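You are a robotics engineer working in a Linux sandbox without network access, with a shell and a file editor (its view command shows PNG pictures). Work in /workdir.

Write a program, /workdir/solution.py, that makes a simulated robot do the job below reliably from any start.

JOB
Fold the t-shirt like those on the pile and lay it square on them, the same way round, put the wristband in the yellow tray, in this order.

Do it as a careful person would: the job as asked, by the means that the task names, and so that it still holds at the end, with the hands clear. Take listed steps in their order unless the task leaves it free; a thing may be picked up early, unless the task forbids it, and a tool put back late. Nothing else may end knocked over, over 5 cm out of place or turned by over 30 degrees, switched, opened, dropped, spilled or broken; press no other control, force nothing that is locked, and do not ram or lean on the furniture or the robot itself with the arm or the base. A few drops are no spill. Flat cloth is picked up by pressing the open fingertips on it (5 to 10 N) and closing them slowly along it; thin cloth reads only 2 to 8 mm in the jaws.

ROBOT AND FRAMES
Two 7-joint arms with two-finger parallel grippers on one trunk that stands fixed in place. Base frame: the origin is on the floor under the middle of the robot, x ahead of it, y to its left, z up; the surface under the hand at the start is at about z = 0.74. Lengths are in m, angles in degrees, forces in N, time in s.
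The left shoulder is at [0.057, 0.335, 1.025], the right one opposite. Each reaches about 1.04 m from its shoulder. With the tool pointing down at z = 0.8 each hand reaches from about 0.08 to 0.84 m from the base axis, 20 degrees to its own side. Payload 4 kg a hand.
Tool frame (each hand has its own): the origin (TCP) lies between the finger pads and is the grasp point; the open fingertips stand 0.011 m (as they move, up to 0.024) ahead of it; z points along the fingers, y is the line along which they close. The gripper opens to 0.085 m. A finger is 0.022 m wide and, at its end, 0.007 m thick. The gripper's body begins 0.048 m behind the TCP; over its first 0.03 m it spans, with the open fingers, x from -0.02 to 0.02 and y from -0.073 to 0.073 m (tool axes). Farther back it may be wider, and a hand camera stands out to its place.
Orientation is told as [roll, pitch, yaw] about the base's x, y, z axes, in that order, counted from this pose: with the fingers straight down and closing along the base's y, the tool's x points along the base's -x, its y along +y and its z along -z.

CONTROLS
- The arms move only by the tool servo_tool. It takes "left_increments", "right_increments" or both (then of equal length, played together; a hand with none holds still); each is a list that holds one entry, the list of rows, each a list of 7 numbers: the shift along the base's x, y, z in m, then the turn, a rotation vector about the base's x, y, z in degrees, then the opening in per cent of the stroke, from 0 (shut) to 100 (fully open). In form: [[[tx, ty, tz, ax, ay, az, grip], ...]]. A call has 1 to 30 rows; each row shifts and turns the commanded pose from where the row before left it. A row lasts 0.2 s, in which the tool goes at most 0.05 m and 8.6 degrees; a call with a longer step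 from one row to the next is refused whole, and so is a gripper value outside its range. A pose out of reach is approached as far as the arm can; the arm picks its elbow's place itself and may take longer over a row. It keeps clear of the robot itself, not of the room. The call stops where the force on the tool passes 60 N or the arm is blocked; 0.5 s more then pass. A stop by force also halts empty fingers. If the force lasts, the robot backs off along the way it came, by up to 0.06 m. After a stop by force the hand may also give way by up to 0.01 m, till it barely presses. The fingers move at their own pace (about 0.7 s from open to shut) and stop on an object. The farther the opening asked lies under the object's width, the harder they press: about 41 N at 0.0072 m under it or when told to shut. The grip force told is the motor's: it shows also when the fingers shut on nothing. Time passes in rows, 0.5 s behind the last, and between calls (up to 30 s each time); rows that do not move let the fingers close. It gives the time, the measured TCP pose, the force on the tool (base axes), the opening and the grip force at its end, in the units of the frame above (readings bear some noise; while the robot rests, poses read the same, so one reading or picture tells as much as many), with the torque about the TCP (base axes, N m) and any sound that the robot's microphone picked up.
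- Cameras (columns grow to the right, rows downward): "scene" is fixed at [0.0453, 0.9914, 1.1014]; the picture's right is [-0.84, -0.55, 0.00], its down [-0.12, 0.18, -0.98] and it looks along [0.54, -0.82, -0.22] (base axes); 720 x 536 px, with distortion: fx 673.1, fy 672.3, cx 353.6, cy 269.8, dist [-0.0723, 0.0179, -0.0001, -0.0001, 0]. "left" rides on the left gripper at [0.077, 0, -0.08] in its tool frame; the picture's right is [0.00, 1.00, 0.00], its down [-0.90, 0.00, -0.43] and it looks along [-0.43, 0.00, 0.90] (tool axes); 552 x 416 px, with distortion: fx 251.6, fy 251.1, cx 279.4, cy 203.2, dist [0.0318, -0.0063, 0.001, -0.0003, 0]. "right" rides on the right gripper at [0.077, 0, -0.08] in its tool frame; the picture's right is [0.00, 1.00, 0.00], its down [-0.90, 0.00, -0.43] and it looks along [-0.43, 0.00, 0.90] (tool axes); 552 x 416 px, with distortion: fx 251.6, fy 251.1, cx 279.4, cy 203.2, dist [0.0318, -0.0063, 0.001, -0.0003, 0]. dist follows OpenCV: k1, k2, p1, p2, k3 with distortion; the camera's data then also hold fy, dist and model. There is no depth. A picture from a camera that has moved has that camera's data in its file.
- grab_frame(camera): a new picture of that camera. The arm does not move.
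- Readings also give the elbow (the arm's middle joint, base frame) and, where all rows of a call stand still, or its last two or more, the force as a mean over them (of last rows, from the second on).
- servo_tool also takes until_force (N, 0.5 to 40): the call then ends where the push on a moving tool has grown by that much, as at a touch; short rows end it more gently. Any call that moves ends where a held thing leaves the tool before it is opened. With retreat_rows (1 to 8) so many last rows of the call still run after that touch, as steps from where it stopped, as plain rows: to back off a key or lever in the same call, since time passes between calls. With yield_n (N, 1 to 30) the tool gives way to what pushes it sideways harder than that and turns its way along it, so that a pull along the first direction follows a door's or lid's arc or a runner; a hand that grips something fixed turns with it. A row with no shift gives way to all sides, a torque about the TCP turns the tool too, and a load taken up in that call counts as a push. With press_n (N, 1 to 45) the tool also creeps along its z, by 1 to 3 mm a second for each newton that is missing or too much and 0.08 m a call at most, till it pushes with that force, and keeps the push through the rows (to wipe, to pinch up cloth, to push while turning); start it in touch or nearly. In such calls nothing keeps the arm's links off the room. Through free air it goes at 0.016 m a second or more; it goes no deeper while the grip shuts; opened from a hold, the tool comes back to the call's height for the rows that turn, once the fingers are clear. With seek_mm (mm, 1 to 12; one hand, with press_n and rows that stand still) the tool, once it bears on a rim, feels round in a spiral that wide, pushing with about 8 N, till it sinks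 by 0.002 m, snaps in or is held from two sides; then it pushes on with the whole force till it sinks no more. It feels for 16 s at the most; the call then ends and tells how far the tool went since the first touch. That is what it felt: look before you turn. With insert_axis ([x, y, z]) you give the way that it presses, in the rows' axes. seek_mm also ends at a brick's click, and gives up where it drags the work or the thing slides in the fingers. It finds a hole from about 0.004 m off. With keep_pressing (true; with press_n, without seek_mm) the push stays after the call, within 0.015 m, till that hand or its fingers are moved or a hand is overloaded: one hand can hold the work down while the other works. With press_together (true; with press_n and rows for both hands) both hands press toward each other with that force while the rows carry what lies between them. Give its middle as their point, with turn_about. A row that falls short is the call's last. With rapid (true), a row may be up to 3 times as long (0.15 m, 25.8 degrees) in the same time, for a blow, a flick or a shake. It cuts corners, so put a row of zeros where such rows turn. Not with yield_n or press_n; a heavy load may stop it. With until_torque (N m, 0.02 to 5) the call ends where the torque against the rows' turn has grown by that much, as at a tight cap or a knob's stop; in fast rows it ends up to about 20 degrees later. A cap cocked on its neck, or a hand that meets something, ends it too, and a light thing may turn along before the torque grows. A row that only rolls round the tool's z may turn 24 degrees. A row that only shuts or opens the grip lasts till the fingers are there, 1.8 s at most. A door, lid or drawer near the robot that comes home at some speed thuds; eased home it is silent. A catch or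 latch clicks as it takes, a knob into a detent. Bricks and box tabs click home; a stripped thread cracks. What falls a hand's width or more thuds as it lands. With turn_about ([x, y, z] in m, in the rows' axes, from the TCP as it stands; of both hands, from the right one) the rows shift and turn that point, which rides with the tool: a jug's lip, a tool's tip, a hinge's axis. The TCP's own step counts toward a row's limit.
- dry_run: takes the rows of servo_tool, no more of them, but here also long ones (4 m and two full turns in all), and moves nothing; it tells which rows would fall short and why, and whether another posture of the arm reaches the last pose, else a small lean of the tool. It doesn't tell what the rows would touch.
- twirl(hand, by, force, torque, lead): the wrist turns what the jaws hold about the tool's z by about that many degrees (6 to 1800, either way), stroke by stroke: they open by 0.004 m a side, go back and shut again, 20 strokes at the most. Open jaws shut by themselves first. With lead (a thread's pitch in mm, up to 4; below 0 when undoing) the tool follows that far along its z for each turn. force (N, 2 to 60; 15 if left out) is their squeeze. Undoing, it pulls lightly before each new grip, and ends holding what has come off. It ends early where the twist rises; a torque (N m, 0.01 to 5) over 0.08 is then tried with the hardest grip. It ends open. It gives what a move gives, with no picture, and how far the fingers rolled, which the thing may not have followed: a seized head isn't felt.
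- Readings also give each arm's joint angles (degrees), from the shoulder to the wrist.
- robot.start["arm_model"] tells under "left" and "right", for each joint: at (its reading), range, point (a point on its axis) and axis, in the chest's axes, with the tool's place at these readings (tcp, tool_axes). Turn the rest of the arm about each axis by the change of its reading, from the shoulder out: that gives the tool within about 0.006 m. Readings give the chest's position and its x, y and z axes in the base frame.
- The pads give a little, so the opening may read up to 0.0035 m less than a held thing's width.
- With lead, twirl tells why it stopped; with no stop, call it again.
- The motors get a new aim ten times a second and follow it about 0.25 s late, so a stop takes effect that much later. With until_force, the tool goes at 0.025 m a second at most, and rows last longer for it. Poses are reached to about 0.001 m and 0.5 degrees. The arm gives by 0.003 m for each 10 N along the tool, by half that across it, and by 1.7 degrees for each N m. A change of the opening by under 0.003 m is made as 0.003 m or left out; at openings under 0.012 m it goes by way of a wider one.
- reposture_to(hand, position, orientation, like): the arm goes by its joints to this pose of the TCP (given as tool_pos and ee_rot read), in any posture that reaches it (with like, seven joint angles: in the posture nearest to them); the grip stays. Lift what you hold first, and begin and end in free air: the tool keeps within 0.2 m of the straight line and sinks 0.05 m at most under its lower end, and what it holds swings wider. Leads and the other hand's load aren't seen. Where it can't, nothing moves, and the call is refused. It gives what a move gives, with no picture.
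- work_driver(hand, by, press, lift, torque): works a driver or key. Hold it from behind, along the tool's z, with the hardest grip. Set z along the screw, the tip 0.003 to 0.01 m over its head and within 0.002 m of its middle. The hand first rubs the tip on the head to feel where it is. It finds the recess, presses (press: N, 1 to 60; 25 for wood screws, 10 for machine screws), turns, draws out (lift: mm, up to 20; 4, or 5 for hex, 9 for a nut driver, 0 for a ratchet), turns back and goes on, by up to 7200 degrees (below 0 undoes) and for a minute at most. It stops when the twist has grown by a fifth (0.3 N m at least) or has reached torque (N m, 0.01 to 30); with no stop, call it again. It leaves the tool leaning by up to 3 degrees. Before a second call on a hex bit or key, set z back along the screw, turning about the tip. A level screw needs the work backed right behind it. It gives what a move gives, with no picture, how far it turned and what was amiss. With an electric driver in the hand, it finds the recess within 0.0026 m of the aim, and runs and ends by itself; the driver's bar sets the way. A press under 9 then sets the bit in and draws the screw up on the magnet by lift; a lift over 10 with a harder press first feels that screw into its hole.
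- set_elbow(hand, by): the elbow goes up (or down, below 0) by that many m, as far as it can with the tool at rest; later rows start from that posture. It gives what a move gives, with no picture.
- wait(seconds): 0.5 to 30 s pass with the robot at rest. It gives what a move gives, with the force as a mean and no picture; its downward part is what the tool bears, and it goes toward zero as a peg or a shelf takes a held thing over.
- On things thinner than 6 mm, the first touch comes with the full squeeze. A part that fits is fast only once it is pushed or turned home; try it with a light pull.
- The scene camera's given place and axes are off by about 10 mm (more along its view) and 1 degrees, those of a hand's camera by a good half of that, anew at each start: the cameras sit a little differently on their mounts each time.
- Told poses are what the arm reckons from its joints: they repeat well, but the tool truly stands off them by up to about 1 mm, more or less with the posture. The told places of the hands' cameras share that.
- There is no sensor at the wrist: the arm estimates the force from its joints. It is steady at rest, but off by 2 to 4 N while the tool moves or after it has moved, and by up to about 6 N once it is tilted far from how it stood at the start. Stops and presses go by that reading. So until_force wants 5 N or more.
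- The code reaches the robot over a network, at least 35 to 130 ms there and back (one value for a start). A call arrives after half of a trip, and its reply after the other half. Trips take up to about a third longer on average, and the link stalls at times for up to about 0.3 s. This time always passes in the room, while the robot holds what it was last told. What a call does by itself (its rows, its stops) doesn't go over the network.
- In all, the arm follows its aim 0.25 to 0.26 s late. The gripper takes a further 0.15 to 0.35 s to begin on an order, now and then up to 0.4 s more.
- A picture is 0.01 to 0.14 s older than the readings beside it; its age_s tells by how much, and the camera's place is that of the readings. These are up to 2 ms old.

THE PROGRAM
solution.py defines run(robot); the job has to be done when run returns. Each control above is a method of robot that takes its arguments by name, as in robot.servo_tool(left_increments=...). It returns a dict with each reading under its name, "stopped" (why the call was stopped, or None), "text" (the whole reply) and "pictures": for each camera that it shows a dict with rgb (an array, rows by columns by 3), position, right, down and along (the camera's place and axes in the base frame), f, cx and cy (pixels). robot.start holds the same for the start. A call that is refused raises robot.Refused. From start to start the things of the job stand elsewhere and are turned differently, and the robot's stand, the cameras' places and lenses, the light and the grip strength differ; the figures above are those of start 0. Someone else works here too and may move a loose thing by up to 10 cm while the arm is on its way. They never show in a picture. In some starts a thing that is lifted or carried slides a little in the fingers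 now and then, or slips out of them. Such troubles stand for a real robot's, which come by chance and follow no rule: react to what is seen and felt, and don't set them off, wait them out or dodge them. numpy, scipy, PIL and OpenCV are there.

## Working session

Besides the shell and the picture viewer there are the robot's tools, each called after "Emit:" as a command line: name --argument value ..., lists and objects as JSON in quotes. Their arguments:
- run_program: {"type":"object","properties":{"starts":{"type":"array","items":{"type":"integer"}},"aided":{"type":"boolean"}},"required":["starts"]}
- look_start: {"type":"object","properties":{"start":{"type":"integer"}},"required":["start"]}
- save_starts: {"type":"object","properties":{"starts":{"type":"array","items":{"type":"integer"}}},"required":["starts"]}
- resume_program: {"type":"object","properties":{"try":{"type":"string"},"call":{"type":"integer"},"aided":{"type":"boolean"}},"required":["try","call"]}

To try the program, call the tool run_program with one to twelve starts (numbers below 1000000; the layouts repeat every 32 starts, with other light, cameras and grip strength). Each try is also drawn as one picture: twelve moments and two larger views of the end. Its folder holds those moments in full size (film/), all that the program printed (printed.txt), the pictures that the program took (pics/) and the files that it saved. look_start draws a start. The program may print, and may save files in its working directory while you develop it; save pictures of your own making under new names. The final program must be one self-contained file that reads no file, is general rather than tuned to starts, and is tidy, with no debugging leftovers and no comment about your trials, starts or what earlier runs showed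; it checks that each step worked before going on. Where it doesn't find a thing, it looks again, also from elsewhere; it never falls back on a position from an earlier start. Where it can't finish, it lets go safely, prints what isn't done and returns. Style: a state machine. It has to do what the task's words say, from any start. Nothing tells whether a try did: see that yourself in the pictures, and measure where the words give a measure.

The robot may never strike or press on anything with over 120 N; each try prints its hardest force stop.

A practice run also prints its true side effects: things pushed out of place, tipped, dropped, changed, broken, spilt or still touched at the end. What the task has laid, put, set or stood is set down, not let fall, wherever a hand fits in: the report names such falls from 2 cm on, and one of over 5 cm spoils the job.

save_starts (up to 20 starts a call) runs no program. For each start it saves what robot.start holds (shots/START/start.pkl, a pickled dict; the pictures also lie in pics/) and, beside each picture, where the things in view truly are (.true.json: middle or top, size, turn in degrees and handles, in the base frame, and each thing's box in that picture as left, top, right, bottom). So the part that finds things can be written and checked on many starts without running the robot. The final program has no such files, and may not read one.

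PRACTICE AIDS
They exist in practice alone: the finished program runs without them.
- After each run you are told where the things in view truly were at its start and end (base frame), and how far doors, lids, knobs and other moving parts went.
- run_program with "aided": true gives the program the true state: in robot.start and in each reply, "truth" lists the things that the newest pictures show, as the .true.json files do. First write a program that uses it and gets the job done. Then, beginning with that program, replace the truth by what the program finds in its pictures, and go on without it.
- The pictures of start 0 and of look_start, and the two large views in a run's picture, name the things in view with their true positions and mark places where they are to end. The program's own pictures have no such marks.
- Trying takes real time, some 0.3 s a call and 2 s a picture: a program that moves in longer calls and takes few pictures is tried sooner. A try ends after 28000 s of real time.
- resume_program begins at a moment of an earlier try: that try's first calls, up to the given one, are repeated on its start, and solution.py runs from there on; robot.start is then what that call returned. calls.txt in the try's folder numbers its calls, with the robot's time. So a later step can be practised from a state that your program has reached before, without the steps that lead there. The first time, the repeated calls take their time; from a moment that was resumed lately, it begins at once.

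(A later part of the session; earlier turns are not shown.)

Emit:
run_program --starts '[1095,1096,1099,1102,1104,1106,1107,1110,1111,1113,1114,1116]' --aided false

```text
start 1095: the program ran to its end; ended at 291 s after 160 calls; force stops 0; side effects: none; picture: runs/059_start1095/film.png
truly, at the start (base frame, m): blue antistatic t-shirt middle [0.55, 0.02, 0.742], its own corners (two of the hem, then the upper outer ends) [[0.183, -0.229, 0.742], [0.183, 0.269, 0.741], [0.733, 0.382, 0.742], [0.732, -0.342, 0.741]], the middle of its top edge [0.863, 0.02, 0.742], 100% lying open; wristband middle [0.648, 0.568, 0.75], turned 65.0 degrees; yellow tray top [0.645, -0.46, 0.744], turned -90.0 degrees
truly, at the end (base frame, m): blue antistatic t-shirt middle [0.358, -0.52, 0.792], its own corners (two of the hem, then the upper outer ends) [[0.511, -0.439, 0.787], [0.529, -0.593, 0.781], [0.436, -0.559, 0.785], [0.428, -0.578, 0.801]], the middle of its top edge [0.528, -0.506, 0.781], 27% lying open; wristband middle [0.646, -0.462, 0.754], turned -17.0 degrees; yellow tray top [0.645, -0.46, 0.744], turned -90.0 degrees
The job is done.

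start 1096: the program ran to its end; ended at 258 s after 139 calls; force stops 0; side effects: none; picture: runs/059_start1096/film.png
truly, at the start (base frame, m): blue antistatic t-shirt middle [0.55, 0.02, 0.742], its own corners (two of the hem, then the upper outer ends) [[0.183, -0.229, 0.742], [0.183, 0.269, 0.741], [0.733, 0.382, 0.742], [0.732, -0.342, 0.741]], the middle of its top edge [0.863, 0.02, 0.742], 100% lying open; wristband middle [0.589, 0.403, 0.75], turned 77.0 degrees; yellow tray top [0.645, -0.46, 0.744], turned -90.0 degrees; folded blue t-shirt middle [0.373, -0.467, 0.769], turned -89.0 degrees; yellow tray middle [0.645, -0.46, 0.752], turned -90.0 degrees; folded blue t-shirt middle [0.391, -0.474, 0.749], turned -92.0 degrees
truly, at the end (base frame, m): blue antistatic t-shirt middle [0.368, -0.469, 0.792], its own corners (two of the hem, then the upper outer ends) [[0.514, -0.401, 0.786], [0.534, -0.548, 0.781], [0.45, -0.502, 0.784], [0.47, -0.481, 0.8]], the middle of its top edge [0.543, -0.474, 0.781], 28% lying open; wristband middle [0.648, -0.46, 0.754], turned 15.0 degrees; yellow tray top [0.645, -0.46, 0.744], turned -90.0 degrees; folded blue t-shirt middle [0.373, -0.467, 0.769], turned -89.0 degrees
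The job is done.

start 1099: the program ran to its end; ended at 233 s after 136 calls; force stops 0; side effects: none; picture: runs/059_start1099/film.png
truly, at the start (base frame, m): blue antistatic t-shirt middle [0.6, 0.155, 0.742], its own corners (two of the hem, then the upper outer ends) [[0.242, -0.107, 0.742], [0.224, 0.39, 0.74], [0.769, 0.523, 0.741], [0.795, -0.201, 0.741]], the middle of its top edge [0.913, 0.166, 0.742], 100% lying open; wristband middle [0.683, 0.649, 0.75], turned -65.0 degrees; yellow tray top [0.695, -0.36, 0.744], turned -90.0 degrees; folded blue t-shirt middle [0.427, -0.416, 0.769], turned -89.0 degrees; folded blue t-shirt middle [0.445, -0.423, 0.749], turned -91.0 degrees
truly, at the end (base frame, m): blue antistatic t-shirt middle [0.411, -0.418, 0.793], its own corners (two of the hem, then the upper outer ends) [[0.537, -0.359, 0.789], [0.563, -0.47, 0.782], [0.498, -0.453, 0.784], [0.497, -0.455, 0.8]], the middle of its top edge [0.589, -0.421, 0.781], 28% lying open; wristband middle [0.695, -0.359, 0.754], turned -150.0 degrees; yellow tray top [0.695, -0.36, 0.744], turned -90.0 degrees; folded blue t-shirt middle [0.427, -0.416, 0.769], turned -89.0 degrees; folded blue t-shirt middle [0.445, -0.423, 0.749], turned -91.0 degrees; yellow tray middle [0.695, -0.36, 0.752], turned -90.0 degrees
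The job is done.

start 1102: the program ran to its end; ended at 246 s after 139 calls; force stops 0; side effects: none; picture: runs/059_start1102/film.png
truly, at the start (base frame, m): blue antistatic t-shirt middle [0.55, 0.02, 0.742], its own corners (two of the hem, then the upper outer ends) [[0.183, -0.229, 0.742], [0.183, 0.269, 0.741], [0.733, 0.382, 0.742], [0.732, -0.342, 0.741]], the middle of its top edge [0.863, 0.02, 0.742], 100% lying open; wristband middle [0.623, 0.513, 0.75], turned -164.0 degrees; yellow tray top [0.645, -0.46, 0.744], turned -90.0 degrees; yellow tray middle [0.645, -0.46, 0.752], turned -90.0 degrees; folded blue t-shirt middle [0.377, -0.516, 0.769], turned -89.0 degrees; folded blue t-shirt middle [0.395, -0.523, 0.749], turned -91.0 degrees
truly, at the end (base frame, m): blue antistatic t-shirt middle [0.366, -0.518, 0.792], its own corners (two of the hem, then the upper outer ends) [[0.512, -0.456, 0.783], [0.54, -0.613, 0.788], [0.45, -0.551, 0.784], [0.475, -0.539, 0.791]], the middle of its top edge [0.536, -0.538, 0.781], 28% lying open; wristband middle [0.649, -0.459, 0.754], turned 121.0 degrees; yellow tray top [0.645, -0.46, 0.744], turned -90.0 degrees
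The job is done.

start 1104: the program ran to its end; ended at 262 s after 147 calls; force stops 0; side effects: none; picture: runs/059_start1104/film.png
truly, at the start (base frame, m): blue antistatic t-shirt middle [0.55, 0.02, 0.742], its own corners (two of the hem, then the upper outer ends) [[0.183, -0.229, 0.742], [0.183, 0.269, 0.741], [0.733, 0.382, 0.742], [0.732, -0.342, 0.741]], the middle of its top edge [0.863, 0.02, 0.742], 100% lying open; wristband middle [0.423, 0.474, 0.75], turned 7.0 degrees; yellow tray top [0.645, -0.46, 0.744], turned -90.0 degrees; yellow tray middle [0.645, -0.46, 0.752], turned -90.0 degrees; folded blue t-shirt middle [0.375, -0.502, 0.769], turned -89.0 degrees; folded blue t-shirt middle [0.393, -0.509, 0.749], turned -92.0 degrees
truly, at the end (base frame, m): blue antistatic t-shirt middle [0.367, -0.503, 0.792], its own corners (two of the hem, then the upper outer ends) [[0.516, -0.446, 0.784], [0.544, -0.622, 0.787], [0.452, -0.532, 0.785], [0.465, -0.487, 0.804]], the middle of its top edge [0.536, -0.495, 0.781], 28% lying open; wristband middle [0.645, -0.462, 0.754], turned -68.0 degrees; yellow tray top [0.645, -0.46, 0.744], turned -90.0 degrees
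The job is done.

start 1106: the program ran to its end; ended at 283 s after 172 calls; force stops 0; side effects: none; picture: runs/059_start1106/film.png
truly, at the start (base frame, m): blue antistatic t-shirt middle [0.55, 0.07, 0.742], its own corners (two of the hem, then the upper outer ends) [[0.183, -0.179, 0.742], [0.183, 0.319, 0.741], [0.733, 0.432, 0.742], [0.732, -0.292, 0.741]], the middle of its top edge [0.863, 0.07, 0.742], 100% lying open; wristband middle [0.525, 0.483, 0.75], turned -176.0 degrees; yellow tray top [0.645, -0.41, 0.744], turned -90.0 degrees; yellow tray middle [0.645, -0.41, 0.752], turned -90.0 degrees; folded blue t-shirt middle [0.377, -0.466, 0.769], turned -89.0 degrees; folded blue t-shirt middle [0.395, -0.473, 0.749], turned -91.0 degrees
truly, at the end (base frame, m): blue antistatic t-shirt middle [0.366, -0.465, 0.792], its own corners (two of the hem, then the upper outer ends) [[0.511, -0.402, 0.792], [0.538, -0.566, 0.781], [0.446, -0.504, 0.787], [0.475, -0.468, 0.794]], the middle of its top edge [0.538, -0.466, 0.781], 28% lying open; wristband middle [0.648, -0.408, 0.754], turned 126.0 degrees; yellow tray top [0.645, -0.41, 0.744], turned -90.0 degrees; folded blue t-shirt middle [0.377, -0.466, 0.769], turned -89.0 degrees; yellow tray middle [0.645, -0.41, 0.752], turned -90.0 degrees
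Setback in PUT_BAND: a move was stopped: stopped in row 6 (right hand): the held thing left the tool; the commanded pose is now the measured one
The job is done.

start 1107: the program ran to its end; ended at 244 s after 139 calls; force stops 0; side effects: none; picture: runs/059_start1107/film.png
truly, at the start (base frame, m): blue antistatic t-shirt middle [0.55, 0.07, 0.742], its own corners (two of the hem, then the upper outer ends) [[0.183, -0.179, 0.742], [0.183, 0.319, 0.741], [0.733, 0.432, 0.742], [0.732, -0.292, 0.741]], the middle of its top edge [0.863, 0.07, 0.742], 100% lying open; wristband middle [0.491, 0.467, 0.75], turned 144.0 degrees; yellow tray top [0.645, -0.41, 0.744], turned -90.0 degrees; folded blue t-shirt middle [0.377, -0.466, 0.769], turned -89.0 degrees
truly, at the end (base frame, m): blue antistatic t-shirt middle [0.371, -0.469, 0.791], its own corners (two of the hem, then the upper outer ends) [[0.512, -0.415, 0.787], [0.545, -0.567, 0.784], [0.453, -0.48, 0.784], [0.462, -0.506, 0.795]], the middle of its top edge [0.542, -0.473, 0.781], 28% lying open; wristband middle [0.649, -0.411, 0.754], turned 65.0 degrees; yellow tray top [0.645, -0.41, 0.744], turned -90.0 degrees; folded blue t-shirt middle [0.377, -0.466, 0.769], turned -89.0 degrees; yellow tray middle [0.645, -0.41, 0.752], turned -90.0 degrees
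The job is done.

start 1110: the program ran to its end; ended at 289 s after 167 calls; force stops 0; side effects: none; picture: runs/059_start1110/film.png
truly, at the start (base frame, m): blue antistatic t-shirt middle [0.6, 0.07, 0.742], its own corners (two of the hem, then the upper outer ends) [[0.233, -0.179, 0.742], [0.233, 0.319, 0.741], [0.783, 0.432, 0.742], [0.782, -0.292, 0.741]], the middle of its top edge [0.913, 0.07, 0.742], 100% lying open; wristband middle [0.585, 0.475, 0.75], turned -179.0 degrees; yellow tray top [0.695, -0.41, 0.744], turned -90.0 degrees; folded blue t-shirt middle [0.427, -0.466, 0.769], turned -89.0 degrees; folded blue t-shirt middle [0.445, -0.473, 0.749], turned -91.0 degrees; yellow tray middle [0.695, -0.41, 0.752], turned -90.0 degrees
truly, at the end (base frame, m): blue antistatic t-shirt middle [0.419, -0.465, 0.792], its own corners (two of the hem, then the upper outer ends) [[0.571, -0.394, 0.788], [0.594, -0.574, 0.791], [0.506, -0.503, 0.79], [0.519, -0.462, 0.794]], the middle of its top edge [0.589, -0.461, 0.781], 28% lying open; wristband middle [0.701, -0.408, 0.754], turned 99.0 degrees; yellow tray top [0.695, -0.41, 0.744], turned -90.0 degrees; folded blue t-shirt middle [0.427, -0.466, 0.769], turned -89.0 degrees; folded blue t-shirt middle [0.445, -0.473, 0.749], turned -91.0 degrees
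Setback in TAKE_BAND: the wristband is not in the fingers
The job is done.

start 1111: the program ran to its end; ended at 259 s after 146 calls; force stops 0; side effects: none; picture: runs/059_start1111/film.png
truly, at the start (base frame, m): blue antistatic t-shirt middle [0.55, 0.02, 0.742], its own corners (two of the hem, then the upper outer ends) [[0.183, -0.229, 0.742], [0.183, 0.269, 0.741], [0.733, 0.382, 0.742], [0.732, -0.342, 0.741]], the middle of its top edge [0.863, 0.02, 0.742], 100% lying open; wristband middle [0.508, 0.504, 0.75], turned -111.0 degrees; yellow tray top [0.645, -0.46, 0.744], turned -90.0 degrees; yellow tray middle [0.645, -0.46, 0.752], turned -90.0 degrees; folded blue t-shirt middle [0.377, -0.516, 0.769], turned -89.0 degrees; folded blue t-shirt middle [0.395, -0.523, 0.749], turned -91.0 degrees
truly, at the end (base frame, m): blue antistatic t-shirt middle [0.364, -0.522, 0.792], its own corners (two of the hem, then the upper outer ends) [[0.511, -0.463, 0.787], [0.535, -0.631, 0.789], [0.438, -0.551, 0.79], [0.439, -0.506, 0.798]], the middle of its top edge [0.523, -0.515, 0.781], 28% lying open; wristband middle [0.646, -0.458, 0.754], turned 180.0 degrees; yellow tray top [0.645, -0.46, 0.744], turned -90.0 degrees
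Setback in RELAY_BAND: a move was stopped: stopped in row 17 (left hand): the held thing left the tool; the commanded pose is now the measured one
The job is done.

start 1113: the program ran to its end; ended at 253 s after 142 calls; force stops 0; side effects: none; picture: runs/059_start1113/film.png
truly, at the start (base frame, m): blue antistatic t-shirt middle [0.539, 0.206, 0.742], its own corners (two of the hem, then the upper outer ends) [[0.181, -0.055, 0.742], [0.168, 0.441, 0.731], [0.705, 0.571, 0.752], [0.733, -0.148, 0.741]], the middle of its top edge [0.852, 0.218, 0.742], 100% lying open; wristband middle [0.711, 0.605, 0.75], turned -44.0 degrees; yellow tray top [0.645, -0.31, 0.744], turned -90.0 degrees
truly, at the end (base frame, m): blue antistatic t-shirt middle [0.361, -0.368, 0.792], its own corners (two of the hem, then the upper outer ends) [[0.5, -0.325, 0.79], [0.529, -0.434, 0.788], [0.44, -0.415, 0.79], [0.464, -0.343, 0.805]], the middle of its top edge [0.529, -0.37, 0.781], 28% lying open; wristband middle [0.645, -0.309, 0.754], turned -120.0 degrees; yellow tray top [0.645, -0.31, 0.744], turned -90.0 degrees; folded blue t-shirt middle [0.377, -0.366, 0.769], turned -89.0 degrees; yellow tray middle [0.645, -0.31, 0.752], turned -90.0 degrees; folded blue t-shirt middle [0.395, -0.373, 0.749], turned -91.0 degrees
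The job is done.

start 1114: the program ran to its end; ended at 304 s after 181 calls; force stops 0; side effects: none; picture: runs/059_start1114/film.png
truly, at the start (base frame, m): blue antistatic t-shirt middle [0.597, 0.136, 0.742], its own corners (two of the hem, then the upper outer ends) [[0.236, -0.121, 0.742], [0.224, 0.376, 0.74], [0.771, 0.503, 0.741], [0.788, -0.221, 0.741]], the middle of its top edge [0.91, 0.144, 0.742], 100% lying open; wristband middle [0.683, 0.621, 0.75], turned 142.0 degrees; yellow tray top [0.695, -0.41, 0.744], turned -90.0 degrees; yellow tray middle [0.695, -0.41, 0.752], turned -90.0 degrees; folded blue t-shirt middle [0.423, -0.452, 0.769], turned -89.0 degrees
truly, at the end (base frame, m): blue antistatic t-shirt middle [0.407, -0.454, 0.792], its own corners (two of the hem, then the upper outer ends) [[0.55, -0.409, 0.797], [0.574, -0.528, 0.785], [0.492, -0.507, 0.786], [0.503, -0.448, 0.801]], the middle of its top edge [0.575, -0.455, 0.781], 29% lying open; wristband middle [0.701, -0.414, 0.754], turned 61.0 degrees; yellow tray top [0.695, -0.41, 0.744], turned -90.0 degrees; folded blue t-shirt middle [0.422, -0.455, 0.769], turned -90.0 degrees; folded blue t-shirt middle [0.44, -0.463, 0.749], turned -93.0 degrees
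Setback in PUT_BAND: a move was stopped: stopped in row 6 (right hand): the held thing left the tool; the commanded pose is now the measured one
The job is done.

start 1116: the program ran to its end; ended at 267 s after 147 calls; force stops 0; side effects: none; picture: runs/059_start1116/film.png
truly, at the start (base frame, m): blue antistatic t-shirt middle [0.581, 0.066, 0.742], its own corners (two of the hem, then the upper outer ends) [[0.209, -0.175, 0.742], [0.22, 0.322, 0.742], [0.772, 0.423, 0.742], [0.756, -0.299, 0.741]], the middle of its top edge [0.887, 0.06, 0.742], 100% lying open; wristband middle [0.682, 0.465, 0.75], turned 105.0 degrees; yellow tray top [0.645, -0.46, 0.744], turned -90.0 degrees
truly, at the end (base frame, m): blue antistatic t-shirt middle [0.362, -0.517, 0.791], its own corners (two of the hem, then the upper outer ends) [[0.506, -0.478, 0.79], [0.534, -0.6, 0.781], [0.453, -0.563, 0.784], [0.46, -0.512, 0.8]], the middle of its top edge [0.526, -0.507, 0.798], 27% lying open; wristband middle [0.646, -0.457, 0.754], turned 34.0 degrees; yellow tray top [0.645, -0.46, 0.744], turned -90.0 degrees
The job is done.
```

```bash
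cd /workdir && python3 dev/fin.py view/fin.png $(ls runs|grep ^059); cat dev/fin.py
```

```text
1095 L7  edges(front right back left) -10  +7 -12  +6 | size L,W  -1  -1 | out L,R +12  +3 | emblem  -0 | turn +1.6 | grown 30 | pats 2
1096 L8  edges(front right back left)  -4  +3 +11  +6 | size L,W +15  +3 | out L,R +10  +3 | emblem  -5 | turn +0.5 | grown 27 | pats 0
1099 L11 edges(front right back left)  -3  +7  -4  -0 | size L,W  -0  -8 | out L,R  +3  +4 | emblem  -7 | turn +1.6 | grown 32 | pats 0
1102 L14 edges(front right back left)  -6  -4  +2  -1 | size L,W  +8  +2 | out L,R  +5  +6 | emblem -11 | turn -1.3 | grown 26 | pats 0
1104 L16 edges(front right back left)  -5  -3  -4  +2 | size L,W  +1  +6 | out L,R  +5  +7 | emblem  +5 | turn -0.2 | grown 29 | pats 1
1106 L18 edges(front right back left)  -7  +5  -3  +4 | size L,W  +4  -1 | out L,R  +6  +6 | emblem  +3 | turn -0.1 | grown 32 | pats 1
1107 L19 edges(front right back left)  -2  +0  +6  +0 | size L,W  +8  +0 | out L,R  +5  +6 | emblem  -4 | turn +0.1 | grown 27 | pats 0
1110 L22 edges(front right back left)  -2  -0  -1  +5 | size L,W  +0  +5 | out L,R  +5  +8 | emblem  +7 | turn +1.0 | grown 25 | pats 1
1111 L23 edges(front right back left)  -5  +1  -8  -6 | size L,W  -3  -7 | out L,R  +3  +8 | emblem  +1 | turn -2.3 | grown 36 | pats 0
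1113 L25 edges(front right back left) -16  -1  -8  +6 | size L,W  +8  +7 | out L,R +10  +2 | emblem  -0 | turn +0.7 | grown 25 | pats 0
1114 L26 edges(front right back left)  -8  -7  -6  +8 | size L,W  +2 +14 | out L,R  +5  +3 | emblem  -3 | turn -0.4 | grown 21 | pats 2
1116 L28 edges(front right back left)  -7  +1  -8  +4 | size L,W  -0  +3 | out L,R  +5  +7 | emblem  +7 | turn +0.4 | grown 26 | pats 1
"""fin.py out runs...: measures a clean run from its saved pictures only"""
import sys,os,json,pickle,glob
exec(''.join(open('/workdir/src/'+f).read() for f in('a_head.py','b_sight.py','c_measure.py')))
def _b(self,o):
    p=self.frame.local(o); return np.concatenate([p.min(0),p.max(0)])
Pile.bounds=_b
LAY=pickle.load(open('/workdir/dev/layouts.pkl','rb')); ims=[]
def load(f):
    p={k:np.array(v) if isinstance(v,list) and k!='dist' else v for k,v in json.load(open(f[:-4]+'.json')).items()}
    p['rgb']=cv2.imread(f)[...,::-1].copy(); return f.split('_')[-1][:-4],p
for run in sys.argv[2:]:
    n=int(run.split('start')[1]); lay=LAY[n%32]
    pics=[load(f) for f in sorted(glob.glob('/workdir/runs/%s/pics/*.png'%run)) if not os.path.basename(f).startswith('000')]
    views=[View(c,p) for c,p in pics[:6]]; M={h:np.zeros(6) for h in HANDS}; top=TopView(views,M); M=calibrate(views,top.xy[top.cloths()[0]])
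    look=[View(c,p) for c,p in pics if c=='right' and p['position'][2]>1.325]
    try: before=Pile(look[:2][::-1],M,np.array(lay['pile'][:2])); after=Pile(look[-2:][::-1],M,before.middle)
    except Setback as e: print(n,'no measure:',e); continue
    b0,b1=before.bounds(before.outline),before.bounds(after.outline); P=before.frame.local(after.outline)
    us=np.arange(.025,.335,.004); side=[np.array([(s*P[np.abs(P[:,0]-u)<.003,1]).max() for u in us]) for s in(1,-1)]
    out=[np.percentile(x,98)-np.median(x) for x in side]; F=before.frame
    res=.0012; U,V=np.meshgrid(np.arange(.41,-.04,-res),np.arange(.19,-.19,-res),indexing='ij'); XY=F.origin+U[...,None]*F.along[:2]+V[...,None]*F.across[:2]
    v=look[-1]; a,b=v.project(np.dstack([XY,np.full(U.shape,after.top-.004)]),M['right']); im=cv2.remap(v.picture['rgb'][...,::-1].copy(),a,b,cv2.INTER_CUBIC)
    em=(cv2.remap(v.maps['yellow'],a,b,cv2.INTER_LINEAR)>.15)&(U<.3)&(U>.05)&(np.abs(V)<.1)
    j=lambda x:' '.join('%+3.0f'%(1000*y) for y in x)
    print('%d L%-2d edges(front right back left) %s | size L,W %s | out L,R %s | emblem %s | turn %+.1f | grown %.0f'%(n,n%32,j(b1-b0),j((b1-b0)[2:]-(b1-b0)[:2]),j(out),j([V[em].mean()]),after.frame.heading-F.heading,1000*(after.top-before.top)),'| pats',(len([1 for c,p in pics if c=='right' and p['position'][2]>1.325 ])-6)//2)
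    im=np.clip(im*(115/np.median(im[100:280,80:240])),0,255).astype('u1'); px=lambda u,w:(int((.19-w)/res),int((.41-u)/res))
    cv2.rectangle(im,px(b0[2],b0[3]),px(b0[0],b0[1]),(0,0,255),1); cv2.putText(im,str(n),(4,18),0,.6,(0,0,255),2); ims.append(im)
ims+=[ims[0]*0]*(-len(ims)%4); cv2.imwrite(sys.argv[1],np.vstack([np.hstack(ims[i:i+4]) for i in range(0,len(ims),4)]))
```

View /workdir/view/fin.png

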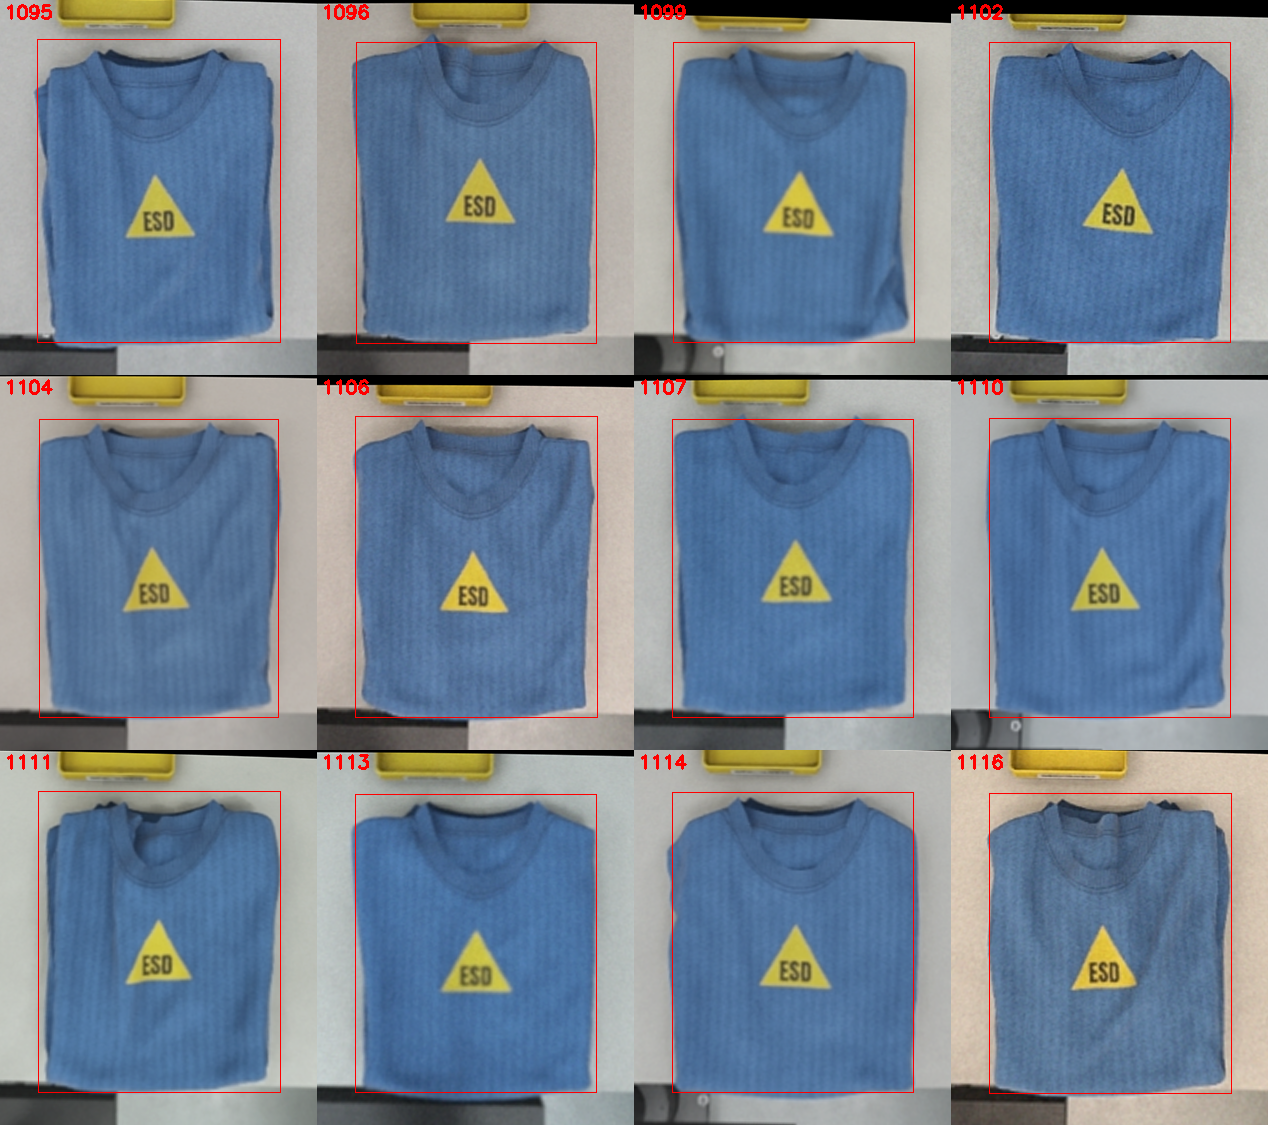

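```bash
cd /workdir; ls runs/059_start1111/film | tail -5; python3 - <<'E'
import cv2,glob,numpy as np,os
ims=[]
for d in sorted(glob.glob('/workdir/runs/059_*')):
    im=cv2.imread(d+'/film.png'); c=im[600:1000,50:590]
    fs=sorted(glob.glob(d+'/film/*'))
    f=cv2.imread(fs[-1]) if False else None
    c=c[200:400,0:430].copy(); cv2.putText(c,d[-4:],(4,18),0,.6,(0,0,255),2); ims.append(c)
cv2.imwrite('/workdir/view/side.png',np.vstack([np.hstack(ims[i:i+3]) for i in range(0,12,3)]))
E
```

```text
07_134s.png
08_165s.png
09_185s.png
10_222s.png
11_259s.png
```

View /workdir/view/side.png

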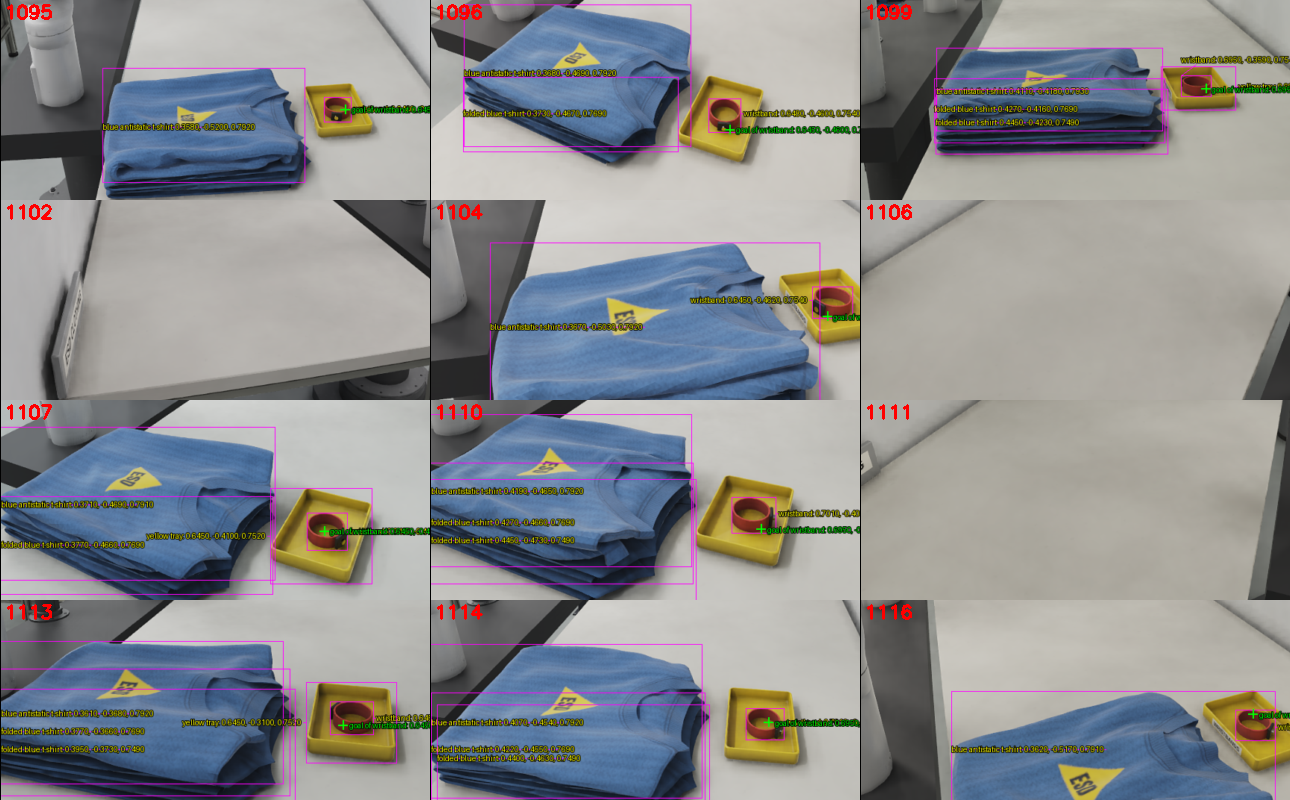

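View /workdir/runs/059_start1111/film.png

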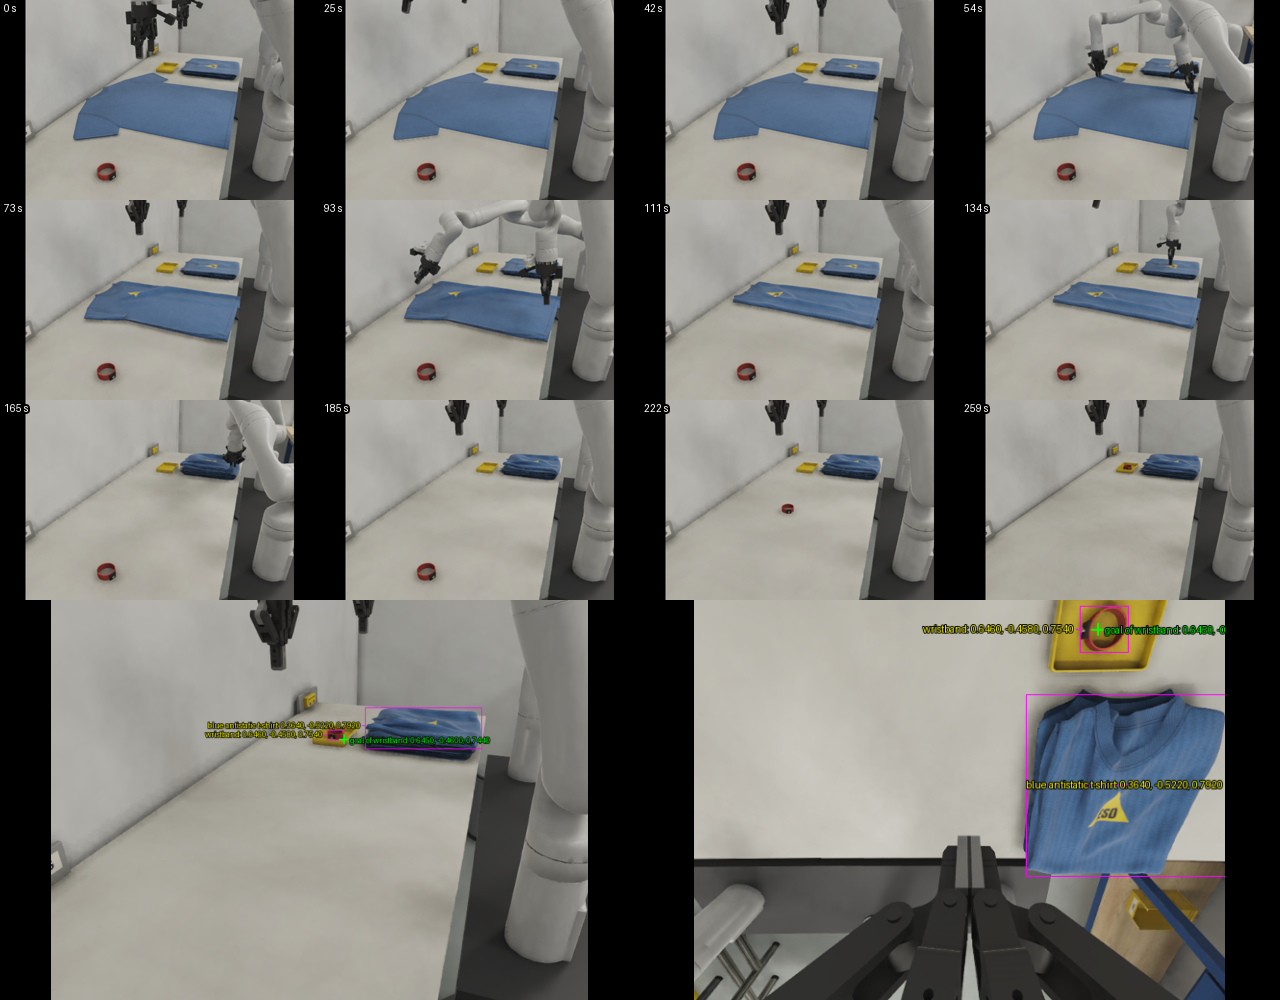

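```bash
cd /workdir && cat src/b_sight.py src/c_measure.py
```

```text
# ---------------------------------------------------------------------------------------------- sight

FINGERS = np.array([(240, 225), (322, 225), (345, 275), (385, 275), (552, 392), (552, 416), (0, 416), (0, 377),
                    (160, 275), (215, 275)], np.int32)      # where the shut gripper hides the picture
BLUE_LEVEL = 0.125
BARE_LEVEL = 0.7
CELL = 0.002


class View:
    """One picture of a hand camera, as maps of how blue, yellow, red and light it is."""

    def __init__(self, hand, picture, shut=True):
        self.hand = hand
        self.picture = picture
        rgb = cv2.GaussianBlur(picture["rgb"].astype(np.float32), (0, 0), 0.7)
        self.free = cv2.fillPoly(np.ones(rgb.shape[:2], np.uint8), [FINGERS] if shut else [], 0).astype(bool)
        pixels = rgb[self.free] + 2
        pale = pixels[np.ptp(np.log(pixels), axis=1) < 0.3]
        white = np.full(3, 200.0, np.float32)
        if len(pale) > 2000:
            white = np.median(pale[pale.sum(1) >= np.percentile(pale.sum(1), 60)], axis=0)
        red, green, blue = np.moveaxis(rgb / white, 2, 0)
        self.maps = {"blue": (blue - red) / (blue + red + 0.03),
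                     "yellow": (np.minimum(red, green) - blue) / (green + blue + 0.1),
                     "red": (red - np.maximum(green, blue) - np.maximum(green - blue, 0) / 2) / (red + green + 0.1),
                     "light": (red + green + blue) / 3}
        self.matrix = np.array([[picture["f"], 0, picture["cx"]], [0, picture["fy"], picture["cy"]], [0, 0, 1]])

    def pose(self, mount):
        """The camera's place and axes, set right by its mount's shift and turn."""
        axes = np.column_stack([self.picture[name] for name in ("right", "down", "along")])
        return self.picture["position"] + axes @ mount[:3], axes @ Rotation.from_rotvec(mount[3:]).as_matrix()

    def project(self, points, mount):
        place, axes = self.pose(mount)
        seen = (points - place) @ axes
        depth = np.maximum(seen[..., 2], 1e-3)
        x, y = seen[..., 0] / depth, seen[..., 1] / depth
        k1, k2, p1, p2, k3 = self.picture["dist"]
        r2 = x * x + y * y
        gain = 1 + r2 * (k1 + r2 * (k2 + r2 * k3))
        column = self.matrix[0, 0] * (x * gain + 2 * p1 * x * y + p2 * (r2 + 2 * x * x)) + self.matrix[0, 2]
        row = self.matrix[1, 1] * (y * gain + p1 * (r2 + 2 * y * y) + 2 * p2 * x * y) + self.matrix[1, 2]
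        return np.where(r2 < 2.2, column, -9).astype(np.float32), np.where(r2 < 2.2, row, -9).astype(np.float32)

    def rays(self, pixels):
        if not len(pixels):
            return np.zeros((0, 3))
        flat = cv2.undistortPoints(pixels.reshape(-1, 1, 2).astype(float), self.matrix, np.array(self.picture["dist"]))
        return np.column_stack([flat.reshape(-1, 2), np.ones(len(pixels))])

    def ground(self, rays, mount, height):
        place, axes = self.pose(mount)
        along = rays @ axes.T
        return place[:2] + along[:, :2] * ((height - place[2]) / np.minimum(along[:, 2], -0.05))[:, None]

    def cloth_edges(self):
        """Rays through edges between cloth and bare table, and through points a step farther along them."""
        blue = self.maps["blue"]
        outlines, _ = cv2.findContours((blue > BLUE_LEVEL).astype(np.uint8), cv2.RETR_LIST, cv2.CHAIN_APPROX_NONE)
        pixels = np.vstack([np.zeros((0, 2), int)] + [line[::3, 0] for line in outlines if len(line) > 100])
        inner = cv2.erode(self.free.astype(np.uint8), np.ones((13, 13)), borderValue=0).astype(bool)
        pixels = pixels[inner[pixels[:, 1], pixels[:, 0]]].astype(float)

        def sample(image, at):
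            return ndimage.map_coordinates(image, at.T[::-1], order=1)

        slope = np.column_stack([sample(ndimage.gaussian_filter(blue, 2, order=order), pixels)
                                 for order in ((0, 1), (1, 0))])
        outward = -slope / (np.linalg.norm(slope, axis=1, keepdims=True) + 1e-9)
        for _ in range(4):
            pixels = pixels + outward * np.clip((sample(blue, pixels) - BLUE_LEVEL) / 0.12, -0.7, 0.7)[:, None]
        bare = sample(self.maps["light"], pixels + 4 * outward) > BARE_LEVEL
        along = outward[bare] @ np.array([[0, 1], [-1, 0]])
        return self.rays(pixels[bare]), self.rays(pixels[bare] + along)


class TopView:
    """Several views laid together on a level plane; rows run along x and columns along y."""

    def __init__(self, views, mounts, height=CLOTH):
        xs, ys = np.arange(0.1, 1.1, CELL), np.arange(-0.95, 0.95, CELL)
        self.xy = np.stack(np.meshgrid(xs, ys, indexing="ij"), -1)
        points = np.dstack([self.xy, np.full(self.xy.shape[:2], height)])
        total = np.full(self.xy.shape[:2], 1e-9)
        self.maps = {name: np.zeros_like(total) for name in views[0].maps}
        for view in views:
            columns, rows = view.project(points, mounts[view.hand])
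            place, _ = view.pose(mounts[view.hand])
            margin = cv2.distanceTransform(np.pad(view.free, 1).astype(np.uint8), cv2.DIST_L2, 3)[1:-1, 1:-1]
            weight = cv2.remap(np.clip((margin - 2) / 12, 0, 1), columns, rows, cv2.INTER_LINEAR)
            weight = weight * ((place[2] - height) / np.linalg.norm(points - place, axis=2)) ** 16
            total += weight
            for name, image in view.maps.items():
                self.maps[name] += weight * cv2.remap(image, columns, rows, cv2.INTER_LINEAR)
        self.seen = total > 1e-6
        self.maps = {name: image / total for name, image in self.maps.items()}

    def patches(self, mask, least_area):
        """The connected parts of a mask, with their holes filled, largest first."""
        mask = ndimage.binary_opening(ndimage.binary_fill_holes(mask), iterations=1)
        labels, count = ndimage.label(mask)
        areas = np.bincount(labels.ravel(), minlength=count + 1)[1:] * CELL ** 2
        return [labels == index + 1 for index in np.argsort(-areas) if areas[index] >= least_area]

    def cloths(self, where=True):
        blue = ndimage.binary_opening((self.maps["blue"] > BLUE_LEVEL) & where, iterations=1)
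        return self.patches(blue, 0.04)

    def whole(self, mask):
        """Whether all round a patch was in view."""
        rim = ndimage.binary_dilation(mask, iterations=3) & ~mask
        return self.seen[rim].mean() > 0.99


def calibrate(views, shirt_points):
    """How each camera sits on its mount: the shift and turn that lay the flat shirt's edges in all views together."""
    spread = np.tile([0.006] * 3 + [math.radians(0.6)] * 3, 2)
    shirt = cKDTree(shirt_points[::7])

    def mounts(guess):
        return dict(zip(HANDS, (guess * spread).reshape(2, 6)))

    def laid(guess, which):
        return [view.ground(rays[which], mounts(guess)[view.hand], CLOTH) for view, rays in zip(views, edges)]

    edges = []
    for view in views:
        rays = view.cloth_edges()
        near = shirt.query(view.ground(rays[0], np.zeros(6), CLOTH))[0] < 0.025
        edges.append([part[near] for part in rays])
    guess = np.zeros(12)
    for reach in (0.035, 0.02, 0.01, 0.006):
        points = laid(guess, 0)
        ways = np.vstack(laid(guess, 1)) - np.vstack(points)
        ways /= np.linalg.norm(ways, axis=1, keepdims=True)
        owner = np.concatenate([np.full(len(part), index) for index, part in enumerate(points)])
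        points = np.vstack(points)
        pairs = []
        for index in np.unique(owner):
            own, others = np.flatnonzero(owner == index), np.flatnonzero(owner != index)
            pairs.append(np.column_stack([others, own[cKDTree(points[own]).query(points[others])[1]]]))
        first, second = np.vstack(pairs).T
        gap = points[first] - points[second]
        match = ((np.linalg.norm(gap, axis=1) < reach) & ((ways[first] * ways[second]).sum(1) > 0.95)
                 & (np.abs((gap * ways[second]).sum(1)) < 0.006))
        first, second = first[match], second[match]
        if len(first) < 200:
            raise Setback("too little of the shirt's outline is in view")
        across = ways[second] @ np.array([[0, 1], [-1, 0]])

        def misfit(trial):
            places = np.vstack(laid(trial, 0))
            return np.concatenate([((places[first] - places[second]) * across).sum(1), trial * 0.003])

        guess = least_squares(misfit, guess, loss="soft_l1", f_scale=reach / 5).x
    return mounts(guess)


# ---------------------------------------------------------------------------------------------- measuring

def outline_of(top, mask):
    return top.xy[ndimage.binary_dilation(mask) & ~mask]


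def edge_line(points, start, end, side):
    """The line v = offset + slope * u along the left (side 1) or right (side -1) edge of an outline."""
    places = []
    for u in np.arange(start, end, 0.01):
        cut = points[np.abs(points[:, 0] - u) < 0.004, 1]
        if len(cut):
            places.append((u, side * np.max(side * cut)))
    if len(places) < 8:
        raise Setback("an edge of the cloth is missing in the picture")
    u, v = np.array(places).T
    return least_squares(lambda line: line[0] + line[1] * u - v, [np.median(v), 0], loss="cauchy", f_scale=0.003).x


def centred(frame, outline, start, end):
    """The frame turned and shifted onto the middle line between an outline's two sides, and their distance."""
    for _ in range(2):
        left, right = (edge_line(frame.local(outline), start, end, side) for side in (1, -1))
        offset, slope = (left + right) / 2
        frame = frame.moved(0, offset, math.atan(slope))
    return frame, (left - right) @ [1, (start + end) / 2]


def near_end(points, half_width):
    """Where an outline ends toward the robot, over its middle part."""
    cuts = [points[np.abs(points[:, 1] - v) < 0.005, 0] for v in np.linspace(-half_width, half_width, 15)]
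    return float(np.median([cut.min() for cut in cuts if len(cut)]))


def emblem_in(top, mask):
    """The middle of the yellow print on a shirt's front, or None."""
    prints = top.patches(mask & (top.maps["yellow"] > 0.15), 0.0012)
    return top.xy[prints[0]].mean(0) if prints else None


def band_in(top):
    """The red wristband, or None."""
    red = top.maps["red"] > 0.11
    for patch in top.patches(ndimage.binary_dilation(red, iterations=8), 0.003):
        band = Footprint(top.xy[patch & red])
        if 0.036 < band.size[1] < 0.1:
            return band
    return None


def tray_in(top, in_part=False):
    """The yellow tray, or None."""
    for patch in top.patches(top.maps["yellow"] > 0.15, 0.004):
        tray = Footprint(top.xy[patch])
        if tray.size[1] < 0.21 and (in_part or (tray.size > [0.095, 0.135]).all() and top.whole(patch)):
            return tray
    return None


class Footprint:
    """The least rectangle round a thing; its frame starts in the middle and heads along the short side."""

    def __init__(self, points):
        middle, sides, angle = cv2.minAreaRect(points.astype(np.float32))
        heading = angle if sides[0] < sides[1] else angle + 90
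        self.frame = Frame(middle, math.radians((heading + 90) % 180 - 90))
        self.middle = self.frame.origin
        self.size = np.sort(sides)

    def nearest_side(self, point):
        """How far inside the nearest side a point lies, and the way out across that side."""
        local = self.frame.local(point)
        inside = self.size / 2 - np.abs(local)
        side = inside.argmin()
        return inside[side], math.copysign(1, local[side]) * (self.frame.along, self.frame.across)[side]


class FlatShirt:
    """The shirt as it lies spread out; its frame starts in the middle of the hem."""

    def __init__(self, top, mask, length):
        if not top.whole(mask):
            raise Setback("a part of the shirt is out of view")
        if emblem_in(top, mask) is not None:
            raise Setback("the shirt does not lie face down")
        outline = outline_of(top, mask)
        start = Frame((outline[:, 0].max() - length, np.median(outline[:, 1])), 0.0)
        frame, self.width = centred(start, outline, 0.1, 0.36)
        self.frame = frame.moved(frame.local(outline)[:, 0].max() - length, 0)
        self.length = length
        self.mask = mask
        points = self.frame.local(outline)
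        upper = points[points[:, 0] > length / 2]
        self.cuff = -upper[:, 1].min()
        if abs(upper[:, 1].max() - self.cuff) > 0.05 or self.cuff < 0.6 * self.width:
            raise Setback("the shirt is not spread out")
        self.sleeve_edge = edge_line(upper[:, ::-1] * [-1, 1], self.width / 2 - 0.02, self.cuff - 0.02, 1)


class TurnedShirt:
    """The shirt face up with the side toward the pile folded under, and perhaps the other side too."""

    def __init__(self, top, mask, flat):
        if not top.whole(mask):
            raise Setback("a part of the shirt is out of view")
        self.mask = mask
        self.outline = outline_of(top, mask)
        frame = Frame(emblem_in(top, mask), 0.0)
        for _ in range(2):
            left, right = (edge_line(frame.local(self.outline), -0.4, -0.14, side) for side in (1, -1))
            self.narrow = (left - right) @ [1, -0.27] < 0.68 * flat.width
            middle = (left + right) / 2 if self.narrow else left - [flat.width / 2, 0]
            frame = frame.moved(0, 0, math.atan2(-(middle @ [1, -0.36]), 0.36))
        points = frame.local(self.outline)
        self.frame = frame.moved(points[np.abs(points[:, 1]) < 0.11, 0].max() - flat.length, 0)
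        points = self.frame.local(self.outline)
        self.hem = near_end(points, 0.1)
        self.left = edge_line(points, 0.08, 0.62 if self.narrow else 0.38, 1)
        self.right = edge_line(points, 0.08, 0.62, -1)


class Pile:
    """The folded shirts, from two views; their frame starts in the middle of the fold and heads for the collar."""

    def __init__(self, views, mounts, near):
        self.top = self.height(views, mounts, near)
        top = TopView(views[:1], mounts, self.top - 0.004)
        mask = self.find(top, near)
        if not top.whole(mask):
            raise Setback("a part of the pile is out of view")
        self.outline = outline_of(top, mask)
        start = Frame((np.percentile(self.outline[:, 0], 2), np.median(self.outline[:, 1])), 0.0)
        frame, self.width = centred(start, self.outline, 0.04, 0.28)
        self.frame = frame.moved(near_end(frame.local(self.outline), 0.35 * self.width), 0)
        self.length = self.frame.local(self.outline)[:, 0].max()
        self.middle = self.frame.at(self.length / 2, 0)[:2]

    @staticmethod
    def find(top, near):
        for mask in top.cloths():
            if np.linalg.norm(top.xy[mask].mean(0) - near) < 0.15:
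                return mask
        raise Setback("the pile is not in view")

    def height(self, views, mounts, near):
        """The height at which the two lines of sight to the top shirt's emblem meet."""
        level = TABLE + 0.05
        spots, slopes = [], []
        for view in views:
            top = TopView([view], mounts, level)
            emblem = emblem_in(top, self.find(top, near))
            if emblem is None:
                raise Setback("no shirt's front shows on top of the pile")
            camera, _ = view.pose(mounts[view.hand])
            spots.append(emblem)
            slopes.append((camera[:2] - emblem) / (camera[2] - level))
        spread = slopes[0] - slopes[1]
        return level + (spots[1] - spots[0]) @ spread / (spread @ spread)

    def covers(self, points, margin):
        return np.all(np.abs(self.frame.local(points) - [self.length / 2, 0])
                      < np.array([self.length, self.width]) / 2 + margin, axis=-1)

    def flare(self, outline, side):
        """How far an outline's collar half stands out over this pile's left (side 1) or right (side -1) edge."""
        points = self.frame.local(outline)
        return (side * points[points[:, 0] > self.length / 2, 1]).max() - self.width / 2

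    def misfit(self, outline):
        """By how much an outline differs from this pile's at the most, in its four edges and in its size."""
        points, own = self.frame.local(outline), self.frame.local(self.outline)
        low, high = points.min(0) - own.min(0), points.max(0) - own.max(0)
        return np.abs([low, high, high - low]).max()
```

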